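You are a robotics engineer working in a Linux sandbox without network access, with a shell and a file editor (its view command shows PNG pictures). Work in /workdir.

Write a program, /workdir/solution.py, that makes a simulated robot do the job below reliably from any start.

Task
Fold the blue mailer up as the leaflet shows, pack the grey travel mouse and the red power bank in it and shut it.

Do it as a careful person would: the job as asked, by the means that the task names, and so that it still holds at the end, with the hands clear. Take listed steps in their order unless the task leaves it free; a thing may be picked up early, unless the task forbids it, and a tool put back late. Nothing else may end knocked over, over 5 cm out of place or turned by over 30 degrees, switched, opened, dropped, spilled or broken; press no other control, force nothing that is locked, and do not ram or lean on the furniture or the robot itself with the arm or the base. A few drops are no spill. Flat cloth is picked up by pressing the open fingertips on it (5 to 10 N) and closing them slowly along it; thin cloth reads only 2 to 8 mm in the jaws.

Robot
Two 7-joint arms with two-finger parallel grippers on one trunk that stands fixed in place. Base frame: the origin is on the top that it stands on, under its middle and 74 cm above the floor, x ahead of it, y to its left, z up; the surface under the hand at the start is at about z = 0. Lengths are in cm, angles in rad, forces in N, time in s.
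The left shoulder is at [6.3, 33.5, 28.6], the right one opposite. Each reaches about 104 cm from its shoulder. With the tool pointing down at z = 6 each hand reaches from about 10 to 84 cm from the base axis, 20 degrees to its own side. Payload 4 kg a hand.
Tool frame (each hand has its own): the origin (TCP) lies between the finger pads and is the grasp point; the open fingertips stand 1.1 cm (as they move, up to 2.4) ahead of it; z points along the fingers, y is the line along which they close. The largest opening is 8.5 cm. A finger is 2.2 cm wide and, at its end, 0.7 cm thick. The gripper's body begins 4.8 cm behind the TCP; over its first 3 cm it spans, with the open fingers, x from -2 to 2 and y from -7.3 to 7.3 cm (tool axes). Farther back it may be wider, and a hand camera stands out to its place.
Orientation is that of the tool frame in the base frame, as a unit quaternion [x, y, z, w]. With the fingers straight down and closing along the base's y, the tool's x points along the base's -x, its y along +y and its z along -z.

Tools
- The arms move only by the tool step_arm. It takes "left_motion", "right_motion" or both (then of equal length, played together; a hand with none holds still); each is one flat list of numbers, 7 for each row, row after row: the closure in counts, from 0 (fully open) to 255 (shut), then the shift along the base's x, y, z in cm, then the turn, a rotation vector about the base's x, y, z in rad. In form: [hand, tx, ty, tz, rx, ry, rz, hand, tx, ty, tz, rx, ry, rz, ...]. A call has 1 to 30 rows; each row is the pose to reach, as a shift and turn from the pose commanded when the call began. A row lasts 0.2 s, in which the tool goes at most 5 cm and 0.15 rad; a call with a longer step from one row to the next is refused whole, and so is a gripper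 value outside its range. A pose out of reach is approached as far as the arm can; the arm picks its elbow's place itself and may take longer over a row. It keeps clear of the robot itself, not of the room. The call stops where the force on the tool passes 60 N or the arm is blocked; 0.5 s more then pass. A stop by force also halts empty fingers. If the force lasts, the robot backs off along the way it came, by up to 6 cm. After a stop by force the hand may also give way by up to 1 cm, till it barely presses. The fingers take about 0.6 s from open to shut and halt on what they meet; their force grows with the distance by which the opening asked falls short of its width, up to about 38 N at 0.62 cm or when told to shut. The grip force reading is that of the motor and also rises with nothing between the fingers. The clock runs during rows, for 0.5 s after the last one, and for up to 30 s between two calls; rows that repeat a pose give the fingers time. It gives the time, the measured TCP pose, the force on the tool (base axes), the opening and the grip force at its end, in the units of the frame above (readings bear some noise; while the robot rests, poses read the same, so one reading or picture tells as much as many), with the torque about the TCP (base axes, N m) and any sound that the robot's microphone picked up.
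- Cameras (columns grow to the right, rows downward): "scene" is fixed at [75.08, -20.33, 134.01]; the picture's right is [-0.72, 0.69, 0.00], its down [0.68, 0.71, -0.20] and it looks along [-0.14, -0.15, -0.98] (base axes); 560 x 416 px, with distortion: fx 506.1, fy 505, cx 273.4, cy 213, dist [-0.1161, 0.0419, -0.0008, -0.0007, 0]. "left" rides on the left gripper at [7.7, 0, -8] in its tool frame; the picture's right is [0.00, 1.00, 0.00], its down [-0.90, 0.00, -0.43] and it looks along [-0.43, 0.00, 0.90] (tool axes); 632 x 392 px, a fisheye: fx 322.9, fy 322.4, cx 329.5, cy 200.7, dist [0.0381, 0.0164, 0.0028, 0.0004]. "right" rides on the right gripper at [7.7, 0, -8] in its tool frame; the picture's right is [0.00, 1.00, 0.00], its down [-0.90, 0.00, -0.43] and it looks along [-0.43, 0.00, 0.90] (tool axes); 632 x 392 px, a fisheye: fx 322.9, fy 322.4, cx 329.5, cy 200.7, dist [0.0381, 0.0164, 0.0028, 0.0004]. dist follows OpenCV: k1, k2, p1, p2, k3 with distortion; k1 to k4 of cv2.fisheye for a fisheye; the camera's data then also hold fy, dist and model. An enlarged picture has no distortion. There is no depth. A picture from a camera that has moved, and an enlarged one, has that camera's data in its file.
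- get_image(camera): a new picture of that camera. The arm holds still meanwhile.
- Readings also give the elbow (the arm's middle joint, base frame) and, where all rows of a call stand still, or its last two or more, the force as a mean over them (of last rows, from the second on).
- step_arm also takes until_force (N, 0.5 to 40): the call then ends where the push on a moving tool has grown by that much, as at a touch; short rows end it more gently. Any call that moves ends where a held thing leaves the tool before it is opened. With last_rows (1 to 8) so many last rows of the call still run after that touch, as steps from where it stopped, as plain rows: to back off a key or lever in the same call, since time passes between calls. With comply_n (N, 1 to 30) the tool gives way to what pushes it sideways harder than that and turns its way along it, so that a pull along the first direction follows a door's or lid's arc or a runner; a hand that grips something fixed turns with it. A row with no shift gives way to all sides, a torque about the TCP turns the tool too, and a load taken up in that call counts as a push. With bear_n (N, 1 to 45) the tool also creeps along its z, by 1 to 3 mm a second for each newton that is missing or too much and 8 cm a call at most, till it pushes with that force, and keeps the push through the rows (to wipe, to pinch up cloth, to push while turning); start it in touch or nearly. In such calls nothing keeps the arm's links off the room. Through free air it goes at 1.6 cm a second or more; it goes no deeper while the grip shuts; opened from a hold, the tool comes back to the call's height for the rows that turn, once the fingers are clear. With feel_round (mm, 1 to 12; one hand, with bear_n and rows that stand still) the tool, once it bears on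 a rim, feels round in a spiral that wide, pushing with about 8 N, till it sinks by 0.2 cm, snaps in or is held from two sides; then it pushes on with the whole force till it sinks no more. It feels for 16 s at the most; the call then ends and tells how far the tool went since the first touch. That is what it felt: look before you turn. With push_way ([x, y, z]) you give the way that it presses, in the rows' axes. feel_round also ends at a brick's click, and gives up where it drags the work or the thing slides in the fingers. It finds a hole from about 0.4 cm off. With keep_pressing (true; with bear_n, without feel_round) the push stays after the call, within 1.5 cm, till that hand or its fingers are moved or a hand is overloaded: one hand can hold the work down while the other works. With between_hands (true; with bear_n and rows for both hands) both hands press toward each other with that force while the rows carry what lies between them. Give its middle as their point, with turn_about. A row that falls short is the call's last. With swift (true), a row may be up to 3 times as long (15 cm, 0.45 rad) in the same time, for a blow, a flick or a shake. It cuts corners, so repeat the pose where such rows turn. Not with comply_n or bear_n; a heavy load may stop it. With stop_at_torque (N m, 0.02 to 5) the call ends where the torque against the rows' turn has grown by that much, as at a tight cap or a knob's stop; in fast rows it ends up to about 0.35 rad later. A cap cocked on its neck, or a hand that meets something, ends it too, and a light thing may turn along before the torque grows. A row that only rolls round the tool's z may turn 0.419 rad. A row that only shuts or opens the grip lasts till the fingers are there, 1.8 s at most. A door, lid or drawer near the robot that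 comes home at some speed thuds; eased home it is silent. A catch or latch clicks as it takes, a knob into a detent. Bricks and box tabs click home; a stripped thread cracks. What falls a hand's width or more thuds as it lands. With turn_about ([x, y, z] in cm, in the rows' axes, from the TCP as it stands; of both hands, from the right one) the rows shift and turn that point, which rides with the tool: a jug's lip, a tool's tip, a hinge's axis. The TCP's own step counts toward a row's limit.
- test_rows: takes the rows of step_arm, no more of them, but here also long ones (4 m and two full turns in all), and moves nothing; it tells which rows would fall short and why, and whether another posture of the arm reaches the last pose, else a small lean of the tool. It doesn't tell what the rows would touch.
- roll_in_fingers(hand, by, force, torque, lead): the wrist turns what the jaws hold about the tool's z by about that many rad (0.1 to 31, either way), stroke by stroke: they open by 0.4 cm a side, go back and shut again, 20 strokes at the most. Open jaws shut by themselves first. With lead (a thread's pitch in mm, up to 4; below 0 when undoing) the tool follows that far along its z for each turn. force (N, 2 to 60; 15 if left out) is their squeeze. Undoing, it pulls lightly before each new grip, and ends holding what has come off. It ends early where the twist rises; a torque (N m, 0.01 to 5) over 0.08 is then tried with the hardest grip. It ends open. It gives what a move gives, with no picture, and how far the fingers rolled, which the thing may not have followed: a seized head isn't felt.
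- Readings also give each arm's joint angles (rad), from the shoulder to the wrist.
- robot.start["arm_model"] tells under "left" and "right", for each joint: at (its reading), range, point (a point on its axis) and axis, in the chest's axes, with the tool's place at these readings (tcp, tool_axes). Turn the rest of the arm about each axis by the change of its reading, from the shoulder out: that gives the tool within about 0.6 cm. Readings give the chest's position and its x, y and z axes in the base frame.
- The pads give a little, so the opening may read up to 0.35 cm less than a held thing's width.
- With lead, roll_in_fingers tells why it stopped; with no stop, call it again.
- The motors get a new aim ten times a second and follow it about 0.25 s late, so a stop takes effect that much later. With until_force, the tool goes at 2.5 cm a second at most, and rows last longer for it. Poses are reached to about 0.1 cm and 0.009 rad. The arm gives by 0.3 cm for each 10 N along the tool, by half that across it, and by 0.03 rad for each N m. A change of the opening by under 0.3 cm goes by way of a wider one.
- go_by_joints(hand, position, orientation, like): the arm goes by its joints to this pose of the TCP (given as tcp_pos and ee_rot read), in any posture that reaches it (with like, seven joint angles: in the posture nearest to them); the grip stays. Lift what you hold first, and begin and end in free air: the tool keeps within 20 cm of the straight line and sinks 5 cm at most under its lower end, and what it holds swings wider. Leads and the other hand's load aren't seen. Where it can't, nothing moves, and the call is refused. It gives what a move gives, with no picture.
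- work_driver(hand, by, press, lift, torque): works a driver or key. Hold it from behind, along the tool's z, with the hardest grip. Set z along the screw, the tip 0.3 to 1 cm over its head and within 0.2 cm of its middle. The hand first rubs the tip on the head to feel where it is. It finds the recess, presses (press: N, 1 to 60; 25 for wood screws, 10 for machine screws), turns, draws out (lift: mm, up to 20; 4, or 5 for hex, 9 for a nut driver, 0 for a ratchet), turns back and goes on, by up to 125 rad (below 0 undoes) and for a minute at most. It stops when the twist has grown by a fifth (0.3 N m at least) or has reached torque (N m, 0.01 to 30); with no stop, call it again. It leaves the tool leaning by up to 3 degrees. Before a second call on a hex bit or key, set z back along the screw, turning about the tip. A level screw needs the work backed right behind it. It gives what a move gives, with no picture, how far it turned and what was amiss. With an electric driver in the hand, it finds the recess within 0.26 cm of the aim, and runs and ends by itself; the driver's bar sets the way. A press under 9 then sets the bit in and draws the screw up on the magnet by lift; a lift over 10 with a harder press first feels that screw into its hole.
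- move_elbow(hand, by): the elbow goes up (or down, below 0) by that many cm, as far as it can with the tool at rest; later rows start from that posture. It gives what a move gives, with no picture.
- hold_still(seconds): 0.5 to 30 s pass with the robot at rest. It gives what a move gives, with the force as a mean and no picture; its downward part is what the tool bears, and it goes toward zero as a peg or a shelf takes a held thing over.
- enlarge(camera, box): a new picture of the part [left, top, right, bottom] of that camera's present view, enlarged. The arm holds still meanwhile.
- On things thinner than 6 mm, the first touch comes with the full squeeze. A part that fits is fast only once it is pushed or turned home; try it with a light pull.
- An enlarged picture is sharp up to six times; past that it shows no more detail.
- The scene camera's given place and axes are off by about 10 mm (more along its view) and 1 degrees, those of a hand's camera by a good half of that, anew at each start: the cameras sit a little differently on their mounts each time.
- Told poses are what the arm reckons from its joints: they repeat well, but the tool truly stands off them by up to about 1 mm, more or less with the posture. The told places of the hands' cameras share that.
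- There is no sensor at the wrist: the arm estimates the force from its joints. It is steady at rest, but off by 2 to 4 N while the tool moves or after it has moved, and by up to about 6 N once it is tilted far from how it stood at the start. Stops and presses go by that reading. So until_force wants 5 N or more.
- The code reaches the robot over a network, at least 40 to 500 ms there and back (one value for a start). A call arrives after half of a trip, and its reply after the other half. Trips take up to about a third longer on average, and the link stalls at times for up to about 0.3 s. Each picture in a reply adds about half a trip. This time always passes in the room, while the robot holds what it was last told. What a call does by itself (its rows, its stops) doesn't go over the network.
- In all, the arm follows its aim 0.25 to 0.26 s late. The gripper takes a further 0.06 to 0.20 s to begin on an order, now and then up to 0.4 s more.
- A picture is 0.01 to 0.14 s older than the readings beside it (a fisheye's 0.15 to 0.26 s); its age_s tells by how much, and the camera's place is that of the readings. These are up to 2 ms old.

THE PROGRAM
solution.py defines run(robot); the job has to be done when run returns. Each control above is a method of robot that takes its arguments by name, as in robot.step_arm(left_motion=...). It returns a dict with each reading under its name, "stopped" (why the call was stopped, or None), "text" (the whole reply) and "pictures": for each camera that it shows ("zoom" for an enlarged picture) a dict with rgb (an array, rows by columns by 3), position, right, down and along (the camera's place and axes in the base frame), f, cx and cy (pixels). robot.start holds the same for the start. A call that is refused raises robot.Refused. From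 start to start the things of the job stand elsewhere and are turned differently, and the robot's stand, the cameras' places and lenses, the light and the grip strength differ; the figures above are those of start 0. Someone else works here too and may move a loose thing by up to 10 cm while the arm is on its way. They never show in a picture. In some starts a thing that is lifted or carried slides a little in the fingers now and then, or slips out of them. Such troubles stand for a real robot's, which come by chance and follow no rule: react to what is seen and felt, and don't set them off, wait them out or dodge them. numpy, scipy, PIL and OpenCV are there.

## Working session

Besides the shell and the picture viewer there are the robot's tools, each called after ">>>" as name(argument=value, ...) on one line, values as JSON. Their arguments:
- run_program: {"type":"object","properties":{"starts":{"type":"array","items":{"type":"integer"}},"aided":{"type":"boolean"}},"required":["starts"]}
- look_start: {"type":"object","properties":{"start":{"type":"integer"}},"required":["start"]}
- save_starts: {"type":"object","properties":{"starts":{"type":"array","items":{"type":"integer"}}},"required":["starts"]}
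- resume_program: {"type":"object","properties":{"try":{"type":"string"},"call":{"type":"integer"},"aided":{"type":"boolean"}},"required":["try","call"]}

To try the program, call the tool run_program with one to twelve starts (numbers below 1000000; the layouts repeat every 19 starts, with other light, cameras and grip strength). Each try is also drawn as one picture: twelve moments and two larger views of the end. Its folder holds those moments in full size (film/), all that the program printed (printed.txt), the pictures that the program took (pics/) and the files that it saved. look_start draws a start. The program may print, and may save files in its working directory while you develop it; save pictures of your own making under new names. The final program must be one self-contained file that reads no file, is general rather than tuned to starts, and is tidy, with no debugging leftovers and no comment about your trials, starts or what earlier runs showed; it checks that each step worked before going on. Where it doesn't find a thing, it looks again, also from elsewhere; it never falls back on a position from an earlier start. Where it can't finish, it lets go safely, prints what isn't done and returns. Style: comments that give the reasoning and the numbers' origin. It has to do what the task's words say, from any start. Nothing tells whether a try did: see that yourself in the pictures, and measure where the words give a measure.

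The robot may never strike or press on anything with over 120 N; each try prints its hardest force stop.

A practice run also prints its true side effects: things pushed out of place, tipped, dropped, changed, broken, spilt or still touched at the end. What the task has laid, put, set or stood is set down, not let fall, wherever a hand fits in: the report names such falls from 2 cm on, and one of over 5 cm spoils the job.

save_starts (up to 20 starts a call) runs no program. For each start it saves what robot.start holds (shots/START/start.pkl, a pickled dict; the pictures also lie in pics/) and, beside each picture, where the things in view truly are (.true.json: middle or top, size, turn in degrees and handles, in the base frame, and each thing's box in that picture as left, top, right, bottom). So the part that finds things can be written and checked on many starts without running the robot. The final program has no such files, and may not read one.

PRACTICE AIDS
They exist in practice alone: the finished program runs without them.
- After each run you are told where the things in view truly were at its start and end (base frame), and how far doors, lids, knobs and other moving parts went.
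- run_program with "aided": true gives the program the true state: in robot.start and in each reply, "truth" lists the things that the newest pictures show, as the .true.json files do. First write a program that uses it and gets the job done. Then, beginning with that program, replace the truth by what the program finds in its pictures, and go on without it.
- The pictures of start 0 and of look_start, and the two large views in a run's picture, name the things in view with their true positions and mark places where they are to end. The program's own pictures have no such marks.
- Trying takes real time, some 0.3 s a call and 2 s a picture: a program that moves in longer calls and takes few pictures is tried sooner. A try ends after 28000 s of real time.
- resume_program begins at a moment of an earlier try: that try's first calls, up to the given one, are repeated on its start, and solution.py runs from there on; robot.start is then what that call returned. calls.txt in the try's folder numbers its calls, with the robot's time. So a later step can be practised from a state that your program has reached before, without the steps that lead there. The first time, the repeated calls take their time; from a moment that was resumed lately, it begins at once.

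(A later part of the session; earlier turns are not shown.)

```bash
cd /workdir && ls && cat mk.sh
```

```text
__pycache__
dev
lib0.py
mk.sh
pics
runs
shots
sn.py
solution.py
start0
sx.py
# usage: [S=runs/NNN_startK/name] sh mk.sh files...
{ if [ -n "$S" ]; then echo "STATE = '$(base64 -w0 $S.pkl)'"; else echo "STATE = None"; fi; cat dev/base.py dev/arm.py dev/model.py dev/draw.py "$@"; } > solution.py; python3 -m py_compile solution.py
```

```bash
cd /workdir && cat dev/base.py && cat dev/st.py
```

```text
import math
import numpy as np
import cv2
from scipy.spatial.transform import Rotation as Ro

V = lambda *a: np.array(a, float)
X, Y, Z = np.eye(3)
def unit(v): return np.asarray(v, float) / np.linalg.norm(v)
def rot(axis, deg): return Ro.from_rotvec(unit(axis) * math.radians(deg)).as_matrix()
def tool(z, y):
    z = unit(z); y = unit(np.asarray(y, float) - z * (z @ y))
    return np.column_stack([np.cross(y, z), y, z])
def aim(z, cam):
    z = unit(z); x = unit(np.asarray(cam, float) - z * (z @ cam))
    return np.column_stack([x, np.cross(z, x), z])
def ahead(gap):
    return min(2.4, 1.1 + math.sqrt(5.7 ** 2 - (gap / 2 - 0.5) ** 2) - 4.29)
def counts(gap): return float(np.clip(round(255 * (1 - gap / 8.5)), 0, 255))

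class Bot:
    def __init__(s, robot):
        s.robot = robot; s.r = robot.start; s.cmd = {}; s.gap = {}
        for h in ('left', 'right'):
            s.sync(h); s.gap[h] = s.r[h + '_finger_gap'] if s.r[h + '_finger_gap'] > 0.4 else 0
        s.o = np.zeros(3); s.F = np.eye(3); s.T = {}
        s.arm = {h: Arm(robot.start, h) for h in ('left', 'right')}
    def meas(s, h): return V(*s.r[h + '_tcp_pos']), Ro.from_quat(s.r[h + '_ee_rot']).as_matrix()
    def sync(s, h): s.cmd[h] = s.meas(h)
    def force(s, h): return s.F.T @ V(*s.r[h + '_contact_force'])
    def tip(s, h, measured=True):
        p, R = s.meas(h) if measured else s.cmd[h]
        return s.F.T @ (p + R[:, 2] * ahead(s.gap[h]) - s.o)
    def ori(s, h): return s.F.T @ s.cmd[h][1]
    def world(s, w):
        p, R, gap = w; R = s.F @ R
        return s.o + s.F @ V(*p) - R[:, 2] * ahead(gap), R, gap
    def jump(s, h, w, swivel=None):
        p, R, gap = s.world(w)
        got = s.arm[h].posture(p, R, {'left': 15, 'right': -20}[h] if swivel is None else swivel)
        kw = {} if got is None else {'like': got[1].tolist()}
        if got is None: print('  no posture', h, w[0])
        s.r = s.robot.go_by_joints(hand=h, position=p.tolist(), orientation=Ro.from_matrix(R).as_quat().tolist(), **kw)
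        s.sync(h); s.odd()
    def odd(s):
        for line in s.r['text'].split('\n'):
            if not line.startswith(('time_s', 'left_', 'right_', 'chest', 'left joints allow', 'right joints allow', 'stops so far', 'hardest press', 'stopped in')) and line.strip(): print('  >>', line[:250])
    def rows(s, h, ws, step, turn):
        p, R = s.cmd[h]; g = s.gap[h]; out = []
        for w in ws:
            q, S, k = s.world(w); d = Ro.from_matrix(S @ R.T).as_rotvec()
            a, b = p + R[:, 2] * ahead(g), q + S[:, 2] * ahead(k)
            n = max(1, math.ceil(max(np.linalg.norm(q - p) / step, np.linalg.norm(d) / turn, abs(k - g) / 2.5) - 1e-6))
            for i in range(1, n + 1):
                t = i / n; Rt = Ro.from_rotvec(d * t).as_matrix() @ R; gt = g + (k - g) * t
                out.append((a + (b - a) * t - Rt[:, 2] * ahead(gt), Rt, gt))
            p, R, g = q, S, k
        return out
    def go(s, left=None, right=None, step=3.0, turn=0.12, **kw):
        plan = {h: s.rows(h, ws, step, turn) for h, ws in (('left', left), ('right', right)) if ws}
        n = max(map(len, plan.values()))
        for h in plan: plan[h] += [plan[h][-1]] * (n - len(plan[h]))
        for i in range(0, n, 30):
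            args = {}
            for h, rows in plan.items():
                p, R = s.cmd[h]
                args[h + '_motion'] = [float(x) for q, S, g in rows[i:i + 30] for x in (counts(g), *(q - p), *Ro.from_matrix(S @ R.T).as_rotvec())]
            s.r = s.robot.step_arm(**args, **kw); s.odd()
            for h, rows in plan.items():
                q, S, s.gap[h] = rows[i:i + 30][-1]; s.cmd[h] = (q, S)
                if s.r['stopped'] or 'bear_n' in kw or 'comply_n' in kw or h + ' hand out of reach' in s.r['text']: s.sync(h)
            if s.r['stopped']:
                print('  STOP', s.r['stopped']); return False
        return True
    # ---- practice only
    def truth(s, cam=None, frame=False):
        if cam: s.r = {**s.r, **s.robot.get_image(camera=cam)}
        s.T = {t['name'].replace('blue mailer ', ''): t for t in s.r['truth']}
        if frame and 'blue mailer' in s.T:
            m = s.T['blue mailer']; s.o = V(*m['centre'][:2], 0); s.F = rot(Z, m['yaw'])
    def show(s, label='', cam=None):
        s.truth(cam); m = s.T.get('blue mailer'); snap(s, label)
        e = s.r['right_elbow']
        if (e[0] + e[1]) / 2 ** .5 < -29: print('  elbow n', (e[0] + e[1]) / 2 ** .5)
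        ab = lambda n: ''.join(w[0] for w in n.split())
        last = getattr(s, 'shown', {}); now = {n: t['now'] for n, t in sorted(s.T.items()) if 'now' in t}
        txt = ' '.join('%s=%.0f' % (ab(n), a) for n, a in now.items() if abs(a - last.get(n, 0)) > 1.5)
        s.shown = {**last, **{n: a for n, a in now.items() if abs(a - last.get(n, 0)) > 1.5}}
        f = lambda v, n=1: ','.join(('%.' + str(n) + 'f') % x for x in v)
        if m: txt += ' |M %s y%+.0f t%s' % (f(s.F.T @ (V(*m['centre']) - s.o)), (m['yaw'] - math.degrees(math.atan2(s.F[1, 0], s.F[0, 0])) + 180) % 360 - 180, m['tilt'])
        sw = lambda h: math.degrees(s.arm[h].swivel(s.arm[h].fk(V(*s.r[h + '_joint angles']))[2]))
        print('%s: %s' % (label, txt), *['|%s %s F%s g%.1f s%.0f q%s' % (h[0].upper(), f(s.tip(h)), f(s.force(h), 0), s.r[h + '_finger_gap'], sw(h), f(np.degrees(s.r[h + '_joint angles'][3:]), 0)) for h in ('left', 'right') if s.moved(h)])
    def moved(s, h):
        last = s.__dict__.setdefault('was', {}); now = np.r_[s.r[h + '_tcp_pos'], s.r[h + '_finger_gap']]
        m = h not in last or np.abs(last[h] - now).max() > 0.15; last[h] = now
        return m
    def zoom(s, at=(0, 3, 3), half=22):
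        pic = s.scene if hasattr(s, 'scene') else s.robot.get_image(camera='scene')['pictures']['scene']
        s.scene = pic
        q = (s.o + s.F @ V(*at) - pic['position']) @ np.array([pic['right'], pic['down'], pic['along']]).T
        u, v, w = pic['cx'] + pic['f'] * q[0] / q[2], pic['cy'] + pic['f'] * q[1] / q[2], pic['f'] * half / q[2]
        H, W = pic['rgb'].shape[:2]
        s.r = {**s.r, **s.robot.enlarge(camera='scene', box=[int(max(0, u - w)), int(max(0, v - w)), int(min(W, u + w)), int(min(H, v + w))])}
    def mark(s, name):
        import pickle
        print('MARK', name, s.robot.n, 't%.0f' % s.r['time_s'])
        pickle.dump({k: (v if k != 'arm' else {h: a.__dict__ for h, a in v.items()}) for k, v in s.__dict__.items() if k not in ('robot', 'r', 'scene')} | {'n': s.robot.n}, open(name + '.pkl', 'wb'))

class Count:
    def __init__(s, robot, n=0): s._r = robot; s.n = n; s.start = robot.start; s.Refused = robot.Refused
    def __getattr__(s, k):
        def call(**kw):
            s.n += 1
            return getattr(s._r, k)(**kw)
        return call
def begin(robot):
    import pickle, base64
    if not STATE: return Bot(Count(robot))
    d = pickle.loads(base64.b64decode(STATE)); b = Bot.__new__(Bot); b.robot = Count(robot, d.pop('n')); b.r = robot.start
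    for h, a in d['arm'].items():
        d['arm'][h] = Arm.__new__(Arm); d['arm'][h].__dict__.update(a)
    b.__dict__.update(d); return b
def table(u, n): return V(n - u, n + u, 0) / 2 ** .5
def lean(sx, sy, cam):
    """tool leaning sx deg toward +x and sy deg toward +y"""
    return aim(rot(X, -sy) @ rot(Y, sx) @ -Z, cam)
def tilt(deg, toward, cam):
    """tool leaning deg from upright toward the bearing `toward` (0 = +x, 90 = +y)"""
    return aim(rot(Z, toward) @ rot(Y, deg) @ -Z, cam)
def behind(fold, name, x, y, R):
    """tip place at which the shut fingers touch the outer face of a panel at (x, y) of the flat blank"""
    n = frames(fold)[name][0][:, 2]
    return spot(fold, name, x, y) - n * (0.15 + 1.1 * abs(n @ R[:, 0]) + 0.7 * abs(n @ R[:, 1]))
def push_way(name, x, y, R, angle): return (behind({name: angle}, name, x, y, R), R, 0)
def felt_angle(b, h, name, x, y, near):
    R = b.F.T @ b.meas(h)[1]; p = b.tip(h)
    gap = lambda a: abs((behind({name: a}, name, x, y, R) - p) @ frames({name: a})[name][0][:, 2])
    return min(np.arange(near - 40, near + 20, 0.5), key=gap)
def crease(b, h, name, x, y, R, angle):
    ask = angle
    for _ in range(4):
        b.go(**{h: [push_way(name, x, y, R, ask)]}, step=0.5)
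        short = angle - felt_angle(b, h, name, x, y, angle); b.show('crease %.0f' % (angle - short))
        if short < 1.5: break
        ask += min(short * 1.5, 8)

def st_push(b):
    RR = aim(-Z, -Y)
    b.jump('right', ((0, 31, 12), RR, 8.5))
    b.go(right=[((0, 30.5, 2), RR, 8.5)])
    b.go(right=[((0, 30.5, -0.05), RR, 8.5)], step=0.5)
    n = V(1, 1, 0) / 2 ** .5; o0 = b.o.copy()
    for k in (1, 2, 3):
        b.o = o0 + n * (25 - n @ o0) * k / 3; b.F = rot(Z, 147 - 4 * k)
        b.go(right=[((0, 29.9, -0.05), RR, 8.5)], step=1, turn=0.03)
    b.go(right=[((0, 31, 4), RR, 8.5)]); b.truth(frame=True); b.show('pushed')

def st_front(b):
    RR = lean(0, 30, -Y)
    b.go(right=[((3, 3.5, 4), RR, 8.5)])
    b.go(right=[((3, 3.5, -0.2), RR, 8.5)], step=0.5); b.show('press')
    W = lambda y, z, l: ((5, y, z), lean(42, -l, -X), 0)
    b.jump('left', W(-17, 12, 30), 10)
    b.go(left=[W(-16, -3, 42)])
    b.go(left=[W(-11.3, -2.9, 42)], step=1); b.show('under')
    b.go(left=[W(-11, 0, 42), W(-10.3, 1.5, 42), W(-9, 2.8, 42), W(-7, 3.8, 42)], step=0.7)
    RL = lean(42, -30, -X)
    b.go(left=[push_way('front', 5, -10.6, RL, a) for a in (100, 120, 140)], step=0.7); b.show('f2')
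    crease(b, 'left', 'front', 5, -10.6, RL, 149)
    b.go(left=[push_way('front', 5, -10.6, RL, a) for a in (140, 120, 100, 80, 60)] + [W(-13, 4, 42)], step=1.5); b.show('rel')
    b.go(right=[((3, 3.5, 15), RR, 8.5)], left=[W(-13, 15, 20)]); b.truth(frame=True)

def wall_grip(fold, x, lean_x, depth=2.8):
    """pose that pinches the front wall at x, tool in the wall's plane"""
    R, t = frames(fold)['front']
    return spot(fold, 'front', x, -12.05 + depth), aim(R @ rot(Z, lean_x) @ Y, R @ -X)

def st_carry(b):
    fold = {'front': b.T['front wall']['now']}
    p, R = wall_grip(fold, 3.5, 25)
    b.go(left=[(p - 8 * R[:, 2], R, 4)], right=[((-20, 20, 25), lean(-10, 0, -Y), 8.5)])
    b.go(left=[(p, R, 4), (p, R, 0), (p, R, 0)]); b.show('pinch')
    T = rot(X, 55); up = (T @ (p - V(0, -5.9, 0)) + V(0, -5.9, 2.5), T @ R, 0)
    b.go(left=[up], step=1); b.show('lifted')
    b.o = table(-47, 19); b.F = rot(Z, 110)
    b.go(left=[up], step=1.5, turn=0.05); b.show('carried')
    b.grip = (p, R)


def turned(p, R, ang, h):
    T = rot(X, ang); return (T @ (p - V(0, -5.9, 0)) + V(0, -5.9, h), T @ R, 0)



def st_back1(b):
    RR = tilt(80, 185, -Y); p, R = b.grip
    b.o = table(-48, 20.5); b.F = rot(Z, 118)
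    b.go(left=[turned(p, R, 55, 6.5)], step=1); b.show('tilted', 'scene')
    b.jump('right', ((-16, 25, 15), RR, 0), -10)
    b.go(right=[((-16, 25, 15), RR, 0), ((-12, 25.5, 5.7), RR, 0), ((-5, 25.5, 5.7), RR, 0)]); b.show('under')
    b.go(left=[turned(p, R, a, h) for a, h in ((45, 3), (30, 1.5), (10, 0.5), (-13, 0))], step=0.7); b.show('down')
    p, R, _ = turned(p, R, -13, 0)
    b.go(left=[(p, R, 4), (p - 8 * R[:, 2], R, 4)]); b.show('let go')
    RL = tilt(52, 0, -X)
    b.go(left=[((18, -5, 14), RL, 8.5), ((18, 0, 10), RL, 8.5), ((14.7, 0, 5), RL, 8.5)])
    b.go(left=[((14.7, 0, 0.1), RL, 8.5)], step=0.5); b.show('hold'); b.truth(frame=True)

def st_back2(b):
    R1 = tilt(80, 185, -Y)
    b.go(right=[push_way('back', -5, 25.5, R1, a) for a in (30, 45, 60)], step=1.5); b.show('b60')
    b.go(right=[push_way('back', -4.5, 25.5, tilt(l, 180, -Y), a) for a, l in ((75, 75), (90, 70), (105, 65))], step=1.5); b.show('b105')
    R2 = tilt(55, 150, rot(Z, 240) @ X)
    b.go(right=[push_way('back', -4, 24, R2, 118), push_way('back', -4, 11, R2, 122)], step=1.5); b.show('slid')
    b.go(right=[push_way('back', -4, 11, R2, a) for a in (130, 140)], step=0.7); b.show('b140')
    crease(b, 'right', 'back', -4, 11, R2, 149)
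    b.go(right=[push_way('back', -4, 11, R2, a) for a in (140, 122)] + [push_way('back', -6, 16, R2, 110), ((-14, 11, 12), R2, 0), ((-22, 9, 14), R2, 0)], step=1.5); b.show('rel')
    b.go(left=[((22, 0, 12), tilt(45, 0, -X), 8.5)]); b.show('free', 'scene')

SIDE = {1: 'right', -1: 'left'}
WORK = {1: 'left', -1: 'right'}
OUT = {1: 0, -1: 180}
def hold_floor(b, s):
    """the hand of end s presses the floor"""
    h = WORK[s]; R = tilt(28, OUT[s], -s * X)
    b.go(**{h: [((s * 12, -0.5, 14), R, 4), ((s * 4.5, -0.5, 4), R, 4)]})
    b.go(**{h: [((s * 4, -0.5, -0.2), R, 4)]}, step=0.7); b.show('hold')
def unhold(b, s):
    h = WORK[s]; R = tilt(28, OUT[s], -s * X)
    b.go(**{h: [((s * 4, -0.5, 1.5), R, 4), ((s * 12, -0.5, 14), R, 4), ((s * 22, -0.5, 16), R, 4)]}, step=2)

def pinch_front(b):
    p, R = wall_grip({'front': b.fold_true['front']}, 3.5, 25)
    b.go(left=[(p - 10 * R[:, 2], R, 4)])
    b.go(left=[(p, R, 4), (p, R, 0), (p, R, 0)]); b.grip = (p, R); b.show('pinch')
def leave_front(b):
    p, R = b.grip
    b.go(left=[(p, R, 0)], step=1)
    b.go(left=[(p, R, 4), (p - 10 * R[:, 2], R, 4)]); b.show('let go', 'scene'); b.truth(frame=True)

def st_turn(b):
    b.go(right=[((-25, 5, 25), tilt(45, 180, -Y), 0)], left=[((20, -8, 15), tilt(45, 0, -X), 4)])
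    pinch_front(b); up = turned(*b.grip, 0, 1.5)
    b.go(left=[up], step=1)
    b.o = table(-48, 17); b.F = rot(Z, 95)
    b.go(left=[up], step=1.5, turn=0.05); leave_front(b)

def st_ears(b, s):
    h = WORK[s]; hold_floor(b, -s); R = tilt(50, OUT[s], -Y)
    b.go(**{h: [((s * 22, 0, 13), R, 0)]})
    for wall, e in (('back', 1), ('front', -1)):
        name = '%s %s ear' % (SIDE[s], wall); w = b.fold_true[wall]
        at = lambda a: (behind({wall: w, name: a}, name, s * 13.2, e * 7.8, R), R, 0)
        b.go(**{h: [((s * 19, e * 3, 9), R, 0), ((s * 18, e * 10, 7), R, 0), ((s * 13.5, e * 10, 2), R, 0)]})
        b.go(**{h: [at(a) for a in range(0, 166, 15)]}, step=1); b.show(wall + '165')
        b.go(**{h: [at(a) for a in (140, 115, 90)] + [((s * 15, e * 3, 3), R, 0), ((s * 22, 0, 9), R, 0)]}, step=1.5); b.show('rel', 'scene')
    unhold(b, -s); b.truth('scene', frame=True)

def swung(w, point, axis, deg):
    T = rot(axis, deg); return (T @ (V(*w[0]) - V(*point)) + V(*point), T @ w[1], w[2])

def roll_way(s, psi, outer=90, r=3.8, gap=None):
    n = SIDE[s]; fold = {n + ' outer': outer, n + ' top': psi / 2, n + ' inner': psi / 2}
    A = spot(fold, n + ' outer', s * (16.15 - r), 0, 0); B = spot(fold, n + ' inner', s * (16.82 + r), 0, 0)
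    lean = math.degrees(math.atan2(B[2] - A[2], abs(A[0] - B[0])))
    return ((A + B) / 2, tilt(lean, OUT[s], -Y), np.linalg.norm(A - B) if gap is None else gap)

def st_under_left(b):
    R = tilt(50, 180, -Y)
    b.go(right=[((-26, 0, 12), R, 0), ((-26, 0, 1.2), R, 0)])
    pinch_front(b)
    b.go(left=[swung((*b.grip, 0), (22.5, 0, 0), Y, 8)], step=1); b.show('lifted', 'scene')
    b.go(right=[((-20.8, 0, 1.2), R, 0)], step=1.5); b.show('under')
    b.go(left=[swung((*b.grip, 0), (22.5, 0, 0), Y, 3)], step=1)
    leave_front(b)

def st_raise(b, s):
    h = WORK[s]; name = SIDE[s] + ' outer'; hold_floor(b, -s)
    for part in (((20, 20.5, 53), (30, 20.5, 60), (45, 20.5, 70)), ((60, 20, 70), (75, 18, 70), (88, 16.5, 70))):
        b.go(**{h: [push_way(name, s * x, 0, tilt(l, OUT[s], -Y), a) for a, x, l in part]}, step=1); b.show('raise')

def ear_press(s, wall, depth):
    p = spot({'back': wall, 'right back ear': 90}, 'right back ear', 13.6, 10.93)
    return ((s * 9.8, 0, p[2] - depth), tilt(0, 0, -s * X), 2 * (p[1] - 0.7))

def st_stand(b, s):
    h = WORK[s]; k = WORK[-s]; name = SIDE[s] + ' outer'
    b.go(**{h: [push_way(name, s * 16.5, 0, tilt(70, OUT[s], -Y), a) for a in (70, 55, 40)]}, step=1.5); b.show('backed')
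    R = tilt(28, OUT[-s], s * X); p, Rv, g = ear_press(-s, 62, -3)
    b.go(**{k: [((-s * 4, -0.5, 1.5), R, 4), ((-s * 6, 0, 9), R, 4), (p, Rv, g)]}, step=2)
    b.go(**{k: [ear_press(-s, 62, 0.2)]}, step=0.7); b.show('on ears')
    b.go(**{k: [ear_press(-s, w, d) for w, d in ((70, 0.3), (78, 0.3), (85, 0.4), (92, 0.6), (92, 0.6))]}, step=0.5); b.show('stood', 'scene')

def st_roll(b, s):
    h = WORK[s]; name = SIDE[s] + ' outer'
    b.go(**{h: [push_way(name, s * 16.5, 0, tilt(70, OUT[s], -Y), a) for a in (55, 70, 86)]}, step=1); b.show('again')
    p, R, g = roll_way(s, 40)
    b.go(**{h: [(p + V(s * 1.5, 0, 0), R, g)]}, step=1); b.show('open')
    for part in ((40, 60), (75, 90), (105, 120), (135, 150), (165, 178)):
        ok = b.go(**{h: [roll_way(s, a) for a in part]}, step=0.7, until_force=25); b.show('roll%d' % part[-1])
        if not ok: return
    b.go(**{h: [roll_way(s, 180, gap=0)] * 3}); b.show('squeeze')
    p, R, g = roll_way(s, 180, gap=4)
    b.go(**{h: [(p, R, g)] * 2}); b.show('opened')
    b.go(**{h: [(p + 10 * Z, R, g)]}); b.show('up')
    p, R, g = ear_press(-s, 92, -5)
    b.go(**{WORK[-s]: [(p, R, g)]}); b.show('free', 'scene')
```

```bash
cd /workdir && cat dev/model.py dev/e.py sn.py sx.py; cat runs/027_start17/printed.txt | tail -60
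```

```text
# name: (parent, point on the crease, its axis, outline on the flat blank)
def _panels():
    sym = lambda half: half + [(-x, y) for x, y in reversed(half)]
    P = {'floor': (None, None, None, sym([(9.84, -5.9), (9.84, 5.9)])),
         'front': ('floor', (0, -5.9), -X, sym([(0, -11.0), (0.7, -11.3), (1.05, -12.05), (9.5, -12.05), (9.5, -5.9)])[:-1]),
         'back': ('floor', (0, 5.9), X, sym([(9.5, 5.9), (9.5, 12.2)])),
         'lid': ('back', (0, 12.2), X, sym([(8.7, 12.2), (8.7, 23.4), (8.05, 23.4), (8.05, 23.67)])),
         'tuck': ('lid', (0, 23.67), X, sym([(8.05, 23.67), (8.05, 26.5), (7.85, 27.4), (7.35, 28.15), (6.6, 28.62), (5.75, 28.8)]))}
    ear = [(9.5, 6.2), (10.3, 6.05), (14.4, 6.05), (14.75, 6.4), (14.75, 10.25), (12.4, 11.6), (9.5, 11.85)]
    wing = [(8.7, 12.3), (10.3, 12.8), (11.7, 14.0), (12.8, 15.3), (13.8, 17.1), (13.8, 20.75), (8.7, 22.6)]
    for s, n in ((1, 'right'), (-1, 'left')):
        side = lambda pts: [(s * x, y) for x, y in pts]
        strip = lambda x0, w0, x1, w1: side([(x0, -w0), (x1, -w1), (x1, w1), (x0, w0)])
        P[n + ' front ear'] = ('front', (s * 9.5, 0), -s * Y, side([(x, -y) for x, y in ear]))
        P[n + ' back ear'] = ('back', (s * 9.5, 0), -s * Y, side(ear))
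        P[n + ' outer'] = ('floor', (s * 9.84, 0), -s * Y, strip(9.84, 6.0, 16.15, 6.0))
        P[n + ' top'] = (n + ' outer', (s * 16.15, 0), -s * Y, strip(16.15, 5.55, 16.82, 5.55))
        P[n + ' inner'] = (n + ' top', (s * 16.82, 0), -s * Y, strip(16.82, 5.55, 22.5, 5.25))
        P[n + ' wing'] = ('lid', (s * 8.7, 0), -s * Y, side(wing))
    return P
PANELS = _panels()
def frames(fold):
    out = {}
    for name, (parent, at, axis, _) in PANELS.items():
        if parent is None: out[name] = (np.eye(3), np.zeros(3)); continue
        R, t = out[parent]; T = rot(axis, fold.get(name, 0.0)); p = V(*at, 0.15)
        out[name] = (R @ T, t + R @ (p - T @ p))
    return out
def spot(fold, name, x, y, z=0.15):
    R, t = frames(fold)[name]; return R @ V(x, y, z) + t
TRUE = {'front': 'front wall', 'back': 'back wall', 'lid': 'lid', 'tuck': 'tuck flap'}
for n in ('left', 'right'):
    TRUE.update({n + ' front ear': n + ' front ear', n + ' back ear': n + ' back ear', n + ' outer': n + ' outer wall', n + ' top': n + ' wall top', n + ' inner': n + ' inner wall', n + ' wing': n + ' lid wing'})
def run(robot):
    b = begin(robot)
    st_stand(b, -1); b.mark('stood'); st_roll(b, -1); b.mark('rolled')
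    b.zoom(half=20)
# python3 sn.py RUN label1 label2 ... (or numbers) -> pics/s.png ; stacks the side-view snapshots
import sys,glob,cv2,numpy as np
d=sorted(glob.glob('runs/%03d_*'%int(sys.argv[1])))[0]; fs=sorted(glob.glob(d+'/snap_*.png'))
sel=[f for f in fs if len(sys.argv)==2 or any(f.endswith('_'+a+'.png') or (a.isdigit() and 'snap_%03d'%int(a) in f) for a in sys.argv[2:])]
cv2.imwrite('pics/s.png',np.vstack([cv2.imread(f) for f in sel[-5:]])); print([f.split('/')[-1] for f in sel[-5:]])
# python3 sx.py RUN labels -> pics/s.png : enlarged x-z views (left half if no R arg)
import sys,glob,cv2,numpy as np
d=sorted(glob.glob('runs/%03d_*'%int(sys.argv[1])))[0]; fs=sorted(glob.glob(d+'/snap_*.png'))
x0={'L':60,'R':220,'Y':600}[sys.argv[2]]
sel=[f for f in fs if any(f.endswith('_'+a+'.png') or (a.isdigit() and 'snap_%03d'%int(a) in f) for a in sys.argv[3:])][-6:]
t=[cv2.resize(cv2.imread(f)[60:290,x0:x0+250],None,fx=1.6,fy=1.6) for f in sel]
while len(t)%3: t.append(t[0]*0+255)
cv2.imwrite('pics/s.png',np.vstack([np.hstack(t[i:i+3]) for i in range(0,len(t),3)])); print([f.split('/')[-1] for f in sel])
  elbow n -30.12274887854692
backed: lbe=84 lfe=81 low=43 |M -0.1,0.0,0.2 y+0 t0 |R -15.4,0.1,3.8 F-2,2,-0 g0.0 s-45 q76,-9,79,40
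  elbow n -30.11567781073506
on ears: row=0 |M 0.0,0.0,0.2 y+0 t0 |L 9.8,-0.1,6.6 F1,-3,7 g8.0 s-2 q72,-4,58,39
  elbow n -30.11567781073506
stood: fw=92 lbe=86 lfe=88 rbe=85 |M 0.0,0.0,0.2 y+0 t0 |L 9.7,-0.2,4.9 F-1,-1,10 g1.9 s-2 q71,-4,57,40
MARK stood 98 t220
  elbow n -29.57120558922141
again: lbe=89 low=84 |M 0.0,0.0,0.3 y+0 t1 |R -10.7,0.1,6.7 F-2,2,-1 g0.0 s-46 q85,-11,72,38
  elbow n -29.139870452697618
open: lfe=90 liw=7 low=90 lwt=9 rfe=85 |M 0.0,0.0,0.4 y+0 t1 |R -10.2,0.1,6.4 F-4,1,1 g8.0 s-47 q87,-11,69,38
roll60: bw=90 liw=11 lwt=44 |M 0.0,0.0,0.2 y+0 t0 |R -8.1,0.1,5.9 F-1,3,1 g7.5 s-43 q94,-10,59,35
roll90: liw=15 lwt=68 |M 0.0,0.0,0.2 y+0 t0 |R -7.8,0.1,4.9 F-2,-0,4 g6.3 s-36 q101,-8,49,30
roll120: liw=43 lwt=72 |M 0.0,0.0,0.2 y+0 t0 |R -7.8,0.1,3.9 F-0,0,4 g4.8 s-27 q106,-4,41,21
roll150: liw=72 low=88 lwt=77 |M 0.0,0.0,0.2 y+0 t0 |R -8.5,0.1,3.0 F1,1,2 g2.9 s-17 q110,2,35,8
roll178: liw=100 lwt=73 |M 0.0,0.0,0.2 y+0 t0 |R -9.3,0.1,2.8 F4,1,3 g1.4 s-8 q112,10,33,-8
squeeze: liw=111 lwt=69 rbe=83 |M 0.0,0.0,0.2 y+0 t0 |R -9.5,0.0,2.8 F0,1,5 g0.9 s-7 q112,11,32,-9
opened: liw=94 lwt=62 |M 0.0,0.0,0.2 y+0 t0 |R -9.4,0.1,2.6 F1,-1,2 g4.1 s-7 q112,11,32,-9
up: lbe=87 liw=59 lwt=41 l=-4 rfe=83 |M -0.2,0.0,0.2 y+0 t0 |R -9.5,0.1,12.7 F0,1,1 g4.1 s-7 q107,8,48,-5
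free: fw=76 lbe=84 lfe=81 low=50 l=-1 rbe=79 rfe=80 |M -0.2,0.0,0.2 y+0 t0 |L 9.8,-0.0,10.0 F-0,-2,-1 g1.8 s-2 q69,-3,64,39
MARK rolled 110 t238
```

```bash
cd /workdir && python3 sx.py 27 L roll120 roll150 roll178 squeeze opened up; ls runs/027_start17/pics; cat dev/draw.py; cat dev/arm.py; cat dev/cam.py
```

```text
['snap_052_roll120.png', 'snap_053_roll150.png', 'snap_054_roll178.png', 'snap_055_squeeze.png', 'snap_056_opened.png', 'snap_057_up.png']
131_scene.json
131_scene.png
144_scene.json
144_scene.png
145_scene.json
145_scene.png
146_zoom.json
146_zoom.png
def hand_boxes(gap):
    """boxes (corner arrays) of the gripper in the tool frame"""
    a = ahead(gap); h = gap / 2; out = []
    def prism(pts, x0, x1): out.append(np.array([(x, y, z) for x in (x0, x1) for y, z in pts]))
    rect = lambda y0, y1, z0, z1: [(y0, z0), (y1, z0), (y1, z1), (y0, z1)]
    k = 6.1 + 1.2 * min(1, gap / 8.5); kz = -6.2 - 3 * gap / 8.5
    for s in (1, -1):
        prism(rect(s * h, s * (h + .7), a, a - 3.7), -1.1, 1.1)
        prism(rect(s * h, s * (h + 1.3), a - .7, a - 5), -1.0, 1.0)
        prism([(s * (h + .5), a - 4.2), (s * (h + 3.2), a - 4.3), (s * k, kz), (s * 3, -8.5)], -1.4, 1.4)
        prism([(s * h, a - 4.2), (s * (h + 1), a - 4.2), (s * 1.8, -8), (s * .7, -8)], -1.95, 1.95)
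    prism([(-1.5, -4.8), (1.5, -4.8), (4.2, -8), (-4.2, -8)], -2, 2)
    prism(rect(-3.7, 3.7, -9.8, -35), -3.7, 3.7)
    prism(rect(-1.7, 1.7, -8.2, -12.3), -5.4, -3.3)
    prism(rect(-2, 2, -8.3, -12), 6, 9.6)
    prism(rect(-4, 4, -13.6, -16.5), 3.5, 7.7)
    return out
def snap(b, label):
    """practice: side views of the true state"""
    b.truth(); m = b.T.get('blue mailer')
    b.fold_true = getattr(b, 'fold_true', {})
    for k, n in TRUE.items():
        if n in b.T: b.fold_true[k] = b.T[n]['now']
    fr = frames(b.fold_true)
    Rm, tm = np.eye(3), np.zeros(3)
    if m:
        src = [(0, 0, .15)]; dst = [m['centre']]
        for k, n in TRUE.items():
            if n in b.T and k in ('front', 'back', 'left outer', 'right outer'):
                src.append((*PANELS[k][1], .15)); dst.append(b.T[n]['pivot'])
        src = np.array(src, float); dst = (np.array(dst) - b.o) @ b.F
        if len(src) >= 3 and np.linalg.matrix_rank(src - src.mean(0), 0.1) == 2 and m['tilt'] > 0:
            Rm = Ro.align_vectors(dst - dst.mean(0), src - src.mean(0))[0].as_matrix()
        else: Rm = b.F.T @ rot(Z, m['yaw'])
        tm = dst.mean(0) - Rm @ src.mean(0)
    k = 11; im = np.full((300, 1320, 3), 255, np.uint8)
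    views = [(lambda p: np.c_[260 + k * p[:, 0], 275 - k * p[:, 2]], 0, 520), (lambda p: np.c_[200 + k * p[:, 1], 275 - k * p[:, 2]], 520, 950), (lambda p: np.c_[185 + 7 * p[:, 0], 190 - 7 * p[:, 1]], 950, 1320)]
    for f, u0, u1 in views:
        v = np.full((300, u1 - u0, 3), 255, np.uint8)
        if u0 < 900: cv2.line(v, (0, 275), (600, 275), (150, 150, 150))
        for h, col in (('left', (0, 150, 0)), ('right', (0, 0, 220))):
            p, R = b.meas(h)
            for box in hand_boxes(b.r[h + '_finger_gap']):
                q = f((box @ R.T + p - b.o) @ b.F)
                cv2.polylines(v, [cv2.convexHull((q * 16).astype(np.int32))], True, col, 1, cv2.LINE_AA, 4)
        for name, (_, _, _, pts) in PANELS.items():
            R, t = fr[name]; q = f((np.c_[pts, np.full(len(pts), .15)] @ R.T + t) @ Rm.T + tm)
            cv2.polylines(v, [(q * 16).astype(np.int32)], True, (200, 80, 0), 1, cv2.LINE_AA, 4)
        im[:, u0:u1] = v; im[:, u0] = 0
    cv2.putText(im, label, (5, 15), 0, .5, (0, 0, 0)); im[-1] = 0
    b.nsnap = getattr(b, 'nsnap', 0) + 1
    cv2.imwrite('snap_%03d_%s.png' % (b.nsnap, label.replace(' ', '_')), im)
class Arm:
    """One arm's kinematics, from the model that the robot tells at the start."""
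    def __init__(s, start, hand):
        m = start['arm_model'][hand]; s.hand = hand
        s.chest = V(*start['chest position'])
        s.at, s.lim = V(*m['at']), np.array(m['range'])
        s.point = np.array(m['point']) + s.chest
        s.axis = np.array([unit(a) for a in m['axis']])
        s.tcp = V(*m['tcp']) + s.chest
        s.R = Ro.from_matrix(np.array(m['tool_axes']).T).as_matrix()
    def fk(s, q):
        turns = Ro.from_rotvec(s.axis * (q - s.at)[:, None]).as_matrix()
        R, t, pts, axes = np.eye(3), np.zeros(3), [], []
        for p, a, T in zip(s.point, s.axis, turns):
            pts.append(R @ p + t); axes.append(R @ a)
            t = t + R @ (p - T @ p); R = R @ T
        return R @ s.tcp + t, R @ s.R, np.array(pts), np.array(axes)
    def swivel(s, pts):
        u = unit(pts[5] - pts[1]); up = unit(Z - u * u[2]); e = pts[3] - pts[1]
        return math.atan2(e @ np.cross(up, u), e @ up)
    def solve(s, p, R, swivel, q):
        q = np.array(q, float)
        for _ in range(60):
            p0, R0, pts, axes = s.fk(q); sw = s.swivel(pts)
            e = np.r_[(p - p0) / 30, Ro.from_matrix(R @ R0.T).as_rotvec(), 0.3 * (math.radians(swivel) - sw)]
            if np.abs(e).max() < 1e-3: return q
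            J = np.zeros((7, 7)); J[:3] = np.cross(axes, p0 - pts).T / 30; J[3:6] = axes.T
            for i in range(4):
                moved = pts.copy(); moved[i + 1:] += 1e-4 * np.cross(axes[i], pts[i + 1:] - pts[i])
                if i == 0: moved[1] = pts[1] + 1e-4 * np.cross(axes[0], pts[1] - pts[0])
                J[6, i] = 0.3 * (s.swivel(moved) - sw) / 1e-4
            d = J.T @ np.linalg.solve(J @ J.T + 1e-4 * np.eye(7), e)
            q += d * min(1, 0.4 / np.abs(d).max()); q[3] = max(q[3], 0.05)
        return None
    def posture(s, p, R, swivel=0):
        """Joint angles for a TCP pose, elbow up and swung to the arm's left by swivel degrees."""
        w = p - 31 * R[:, 2] - s.point[1]
        best = None
        for bend in (1.2, -0.6):
            q = V(0, 0.7, 0, 1.2, 0, bend, 0); q[0] = math.atan2(w[1], w[0]) * s.axis[0][2]
            q = s.solve(p, R, swivel, q)
            if q is None: continue
            q = (q + math.pi) % (2 * math.pi) - math.pi
            flip = (q + V(0, 0, 0, 0, math.pi, -2 * q[5], math.pi) + math.pi) % (2 * math.pi) - math.pi
            for c in (q, flip):
                room = np.minimum(c - s.lim[:, 0], s.lim[:, 1] - c).min()
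                if best is None or room > best[0] + 1e-3: best = (room, c)
            break
        return best
import numpy as np, json, cv2
from PIL import Image
def load(path):
    d=json.load(open(path.replace('.png','.json'))); d['rgb']=np.array(Image.open(path).convert('RGB')); return d
def project(pic,P):
    P=np.asarray(P,float); q=(P-np.array(pic['position']))@np.array([pic['right'],pic['down'],pic['along']]).T
    z=np.maximum(q[...,2],1e-3); x=q[...,0]/z; y=q[...,1]/z
    k=pic.get('dist')
    if k is not None and pic.get('model')=='fisheye':
        r=np.hypot(x,y)+1e-12; t=np.arctan(r); td=t*(1+k[0]*t**2+k[1]*t**4+k[2]*t**6+k[3]*t**8); x=x*td/r; y=y*td/r
    elif k is not None:
        r2=np.minimum(x*x+y*y,1.5); s=1+k[0]*r2+k[1]*r2**2+k[4]*r2**3
        x,y=x*s+2*k[2]*x*y+k[3]*(r2+2*x*x), y*s+k[2]*(r2+2*y*y)+2*k[3]*x*y
    return np.stack([pic['f']*x+pic['cx'],pic.get('fy',pic['f'])*y+pic['cy']],-1)
def rectify(pic,o,ex,ey,xr,yr,ppc):
    xs=np.arange(xr[0],xr[1],1/ppc); ys=np.arange(yr[1],yr[0],-1/ppc)
    X,Y=np.meshgrid(xs,ys); P=np.array(o)+X[...,None]*np.array(ex)+Y[...,None]*np.array(ey)
    uv=project(pic,P).astype(np.float32)
    return cv2.remap(pic['rgb'],uv[...,0],uv[...,1],cv2.INTER_CUBIC)
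def grid(im,xr,yr,ppc,step=1,lab=2):
    im=im.copy(); ov=im.copy()
    for x in np.arange(np.ceil(xr[0]),xr[1],step):
        u=int(round((x-xr[0])*ppc)); cv2.line(ov,(u,0),(u,im.shape[0]),(255,255,0) if x%5==0 else (255,255,255),1)
        if x%lab==0: cv2.putText(im,'%g'%x,(u-6,12),0,0.4,(255,0,0),1); cv2.putText(ov,'%g'%x,(u-6,12),0,0.4,(255,0,0),1)
    for y in np.arange(np.ceil(yr[0]),yr[1],step):
        v=int(round((yr[1]-y)*ppc)); cv2.line(ov,(0,v),(im.shape[1],v),(255,255,0) if y%5==0 else (255,255,255),1)
        if y%lab==0: cv2.putText(im,'%g'%y,(2,v+4),0,0.4,(255,0,0),1); cv2.putText(ov,'%g'%y,(2,v+4),0,0.4,(255,0,0),1)
    return cv2.addWeighted(im,0.72,ov,0.28,0)
```

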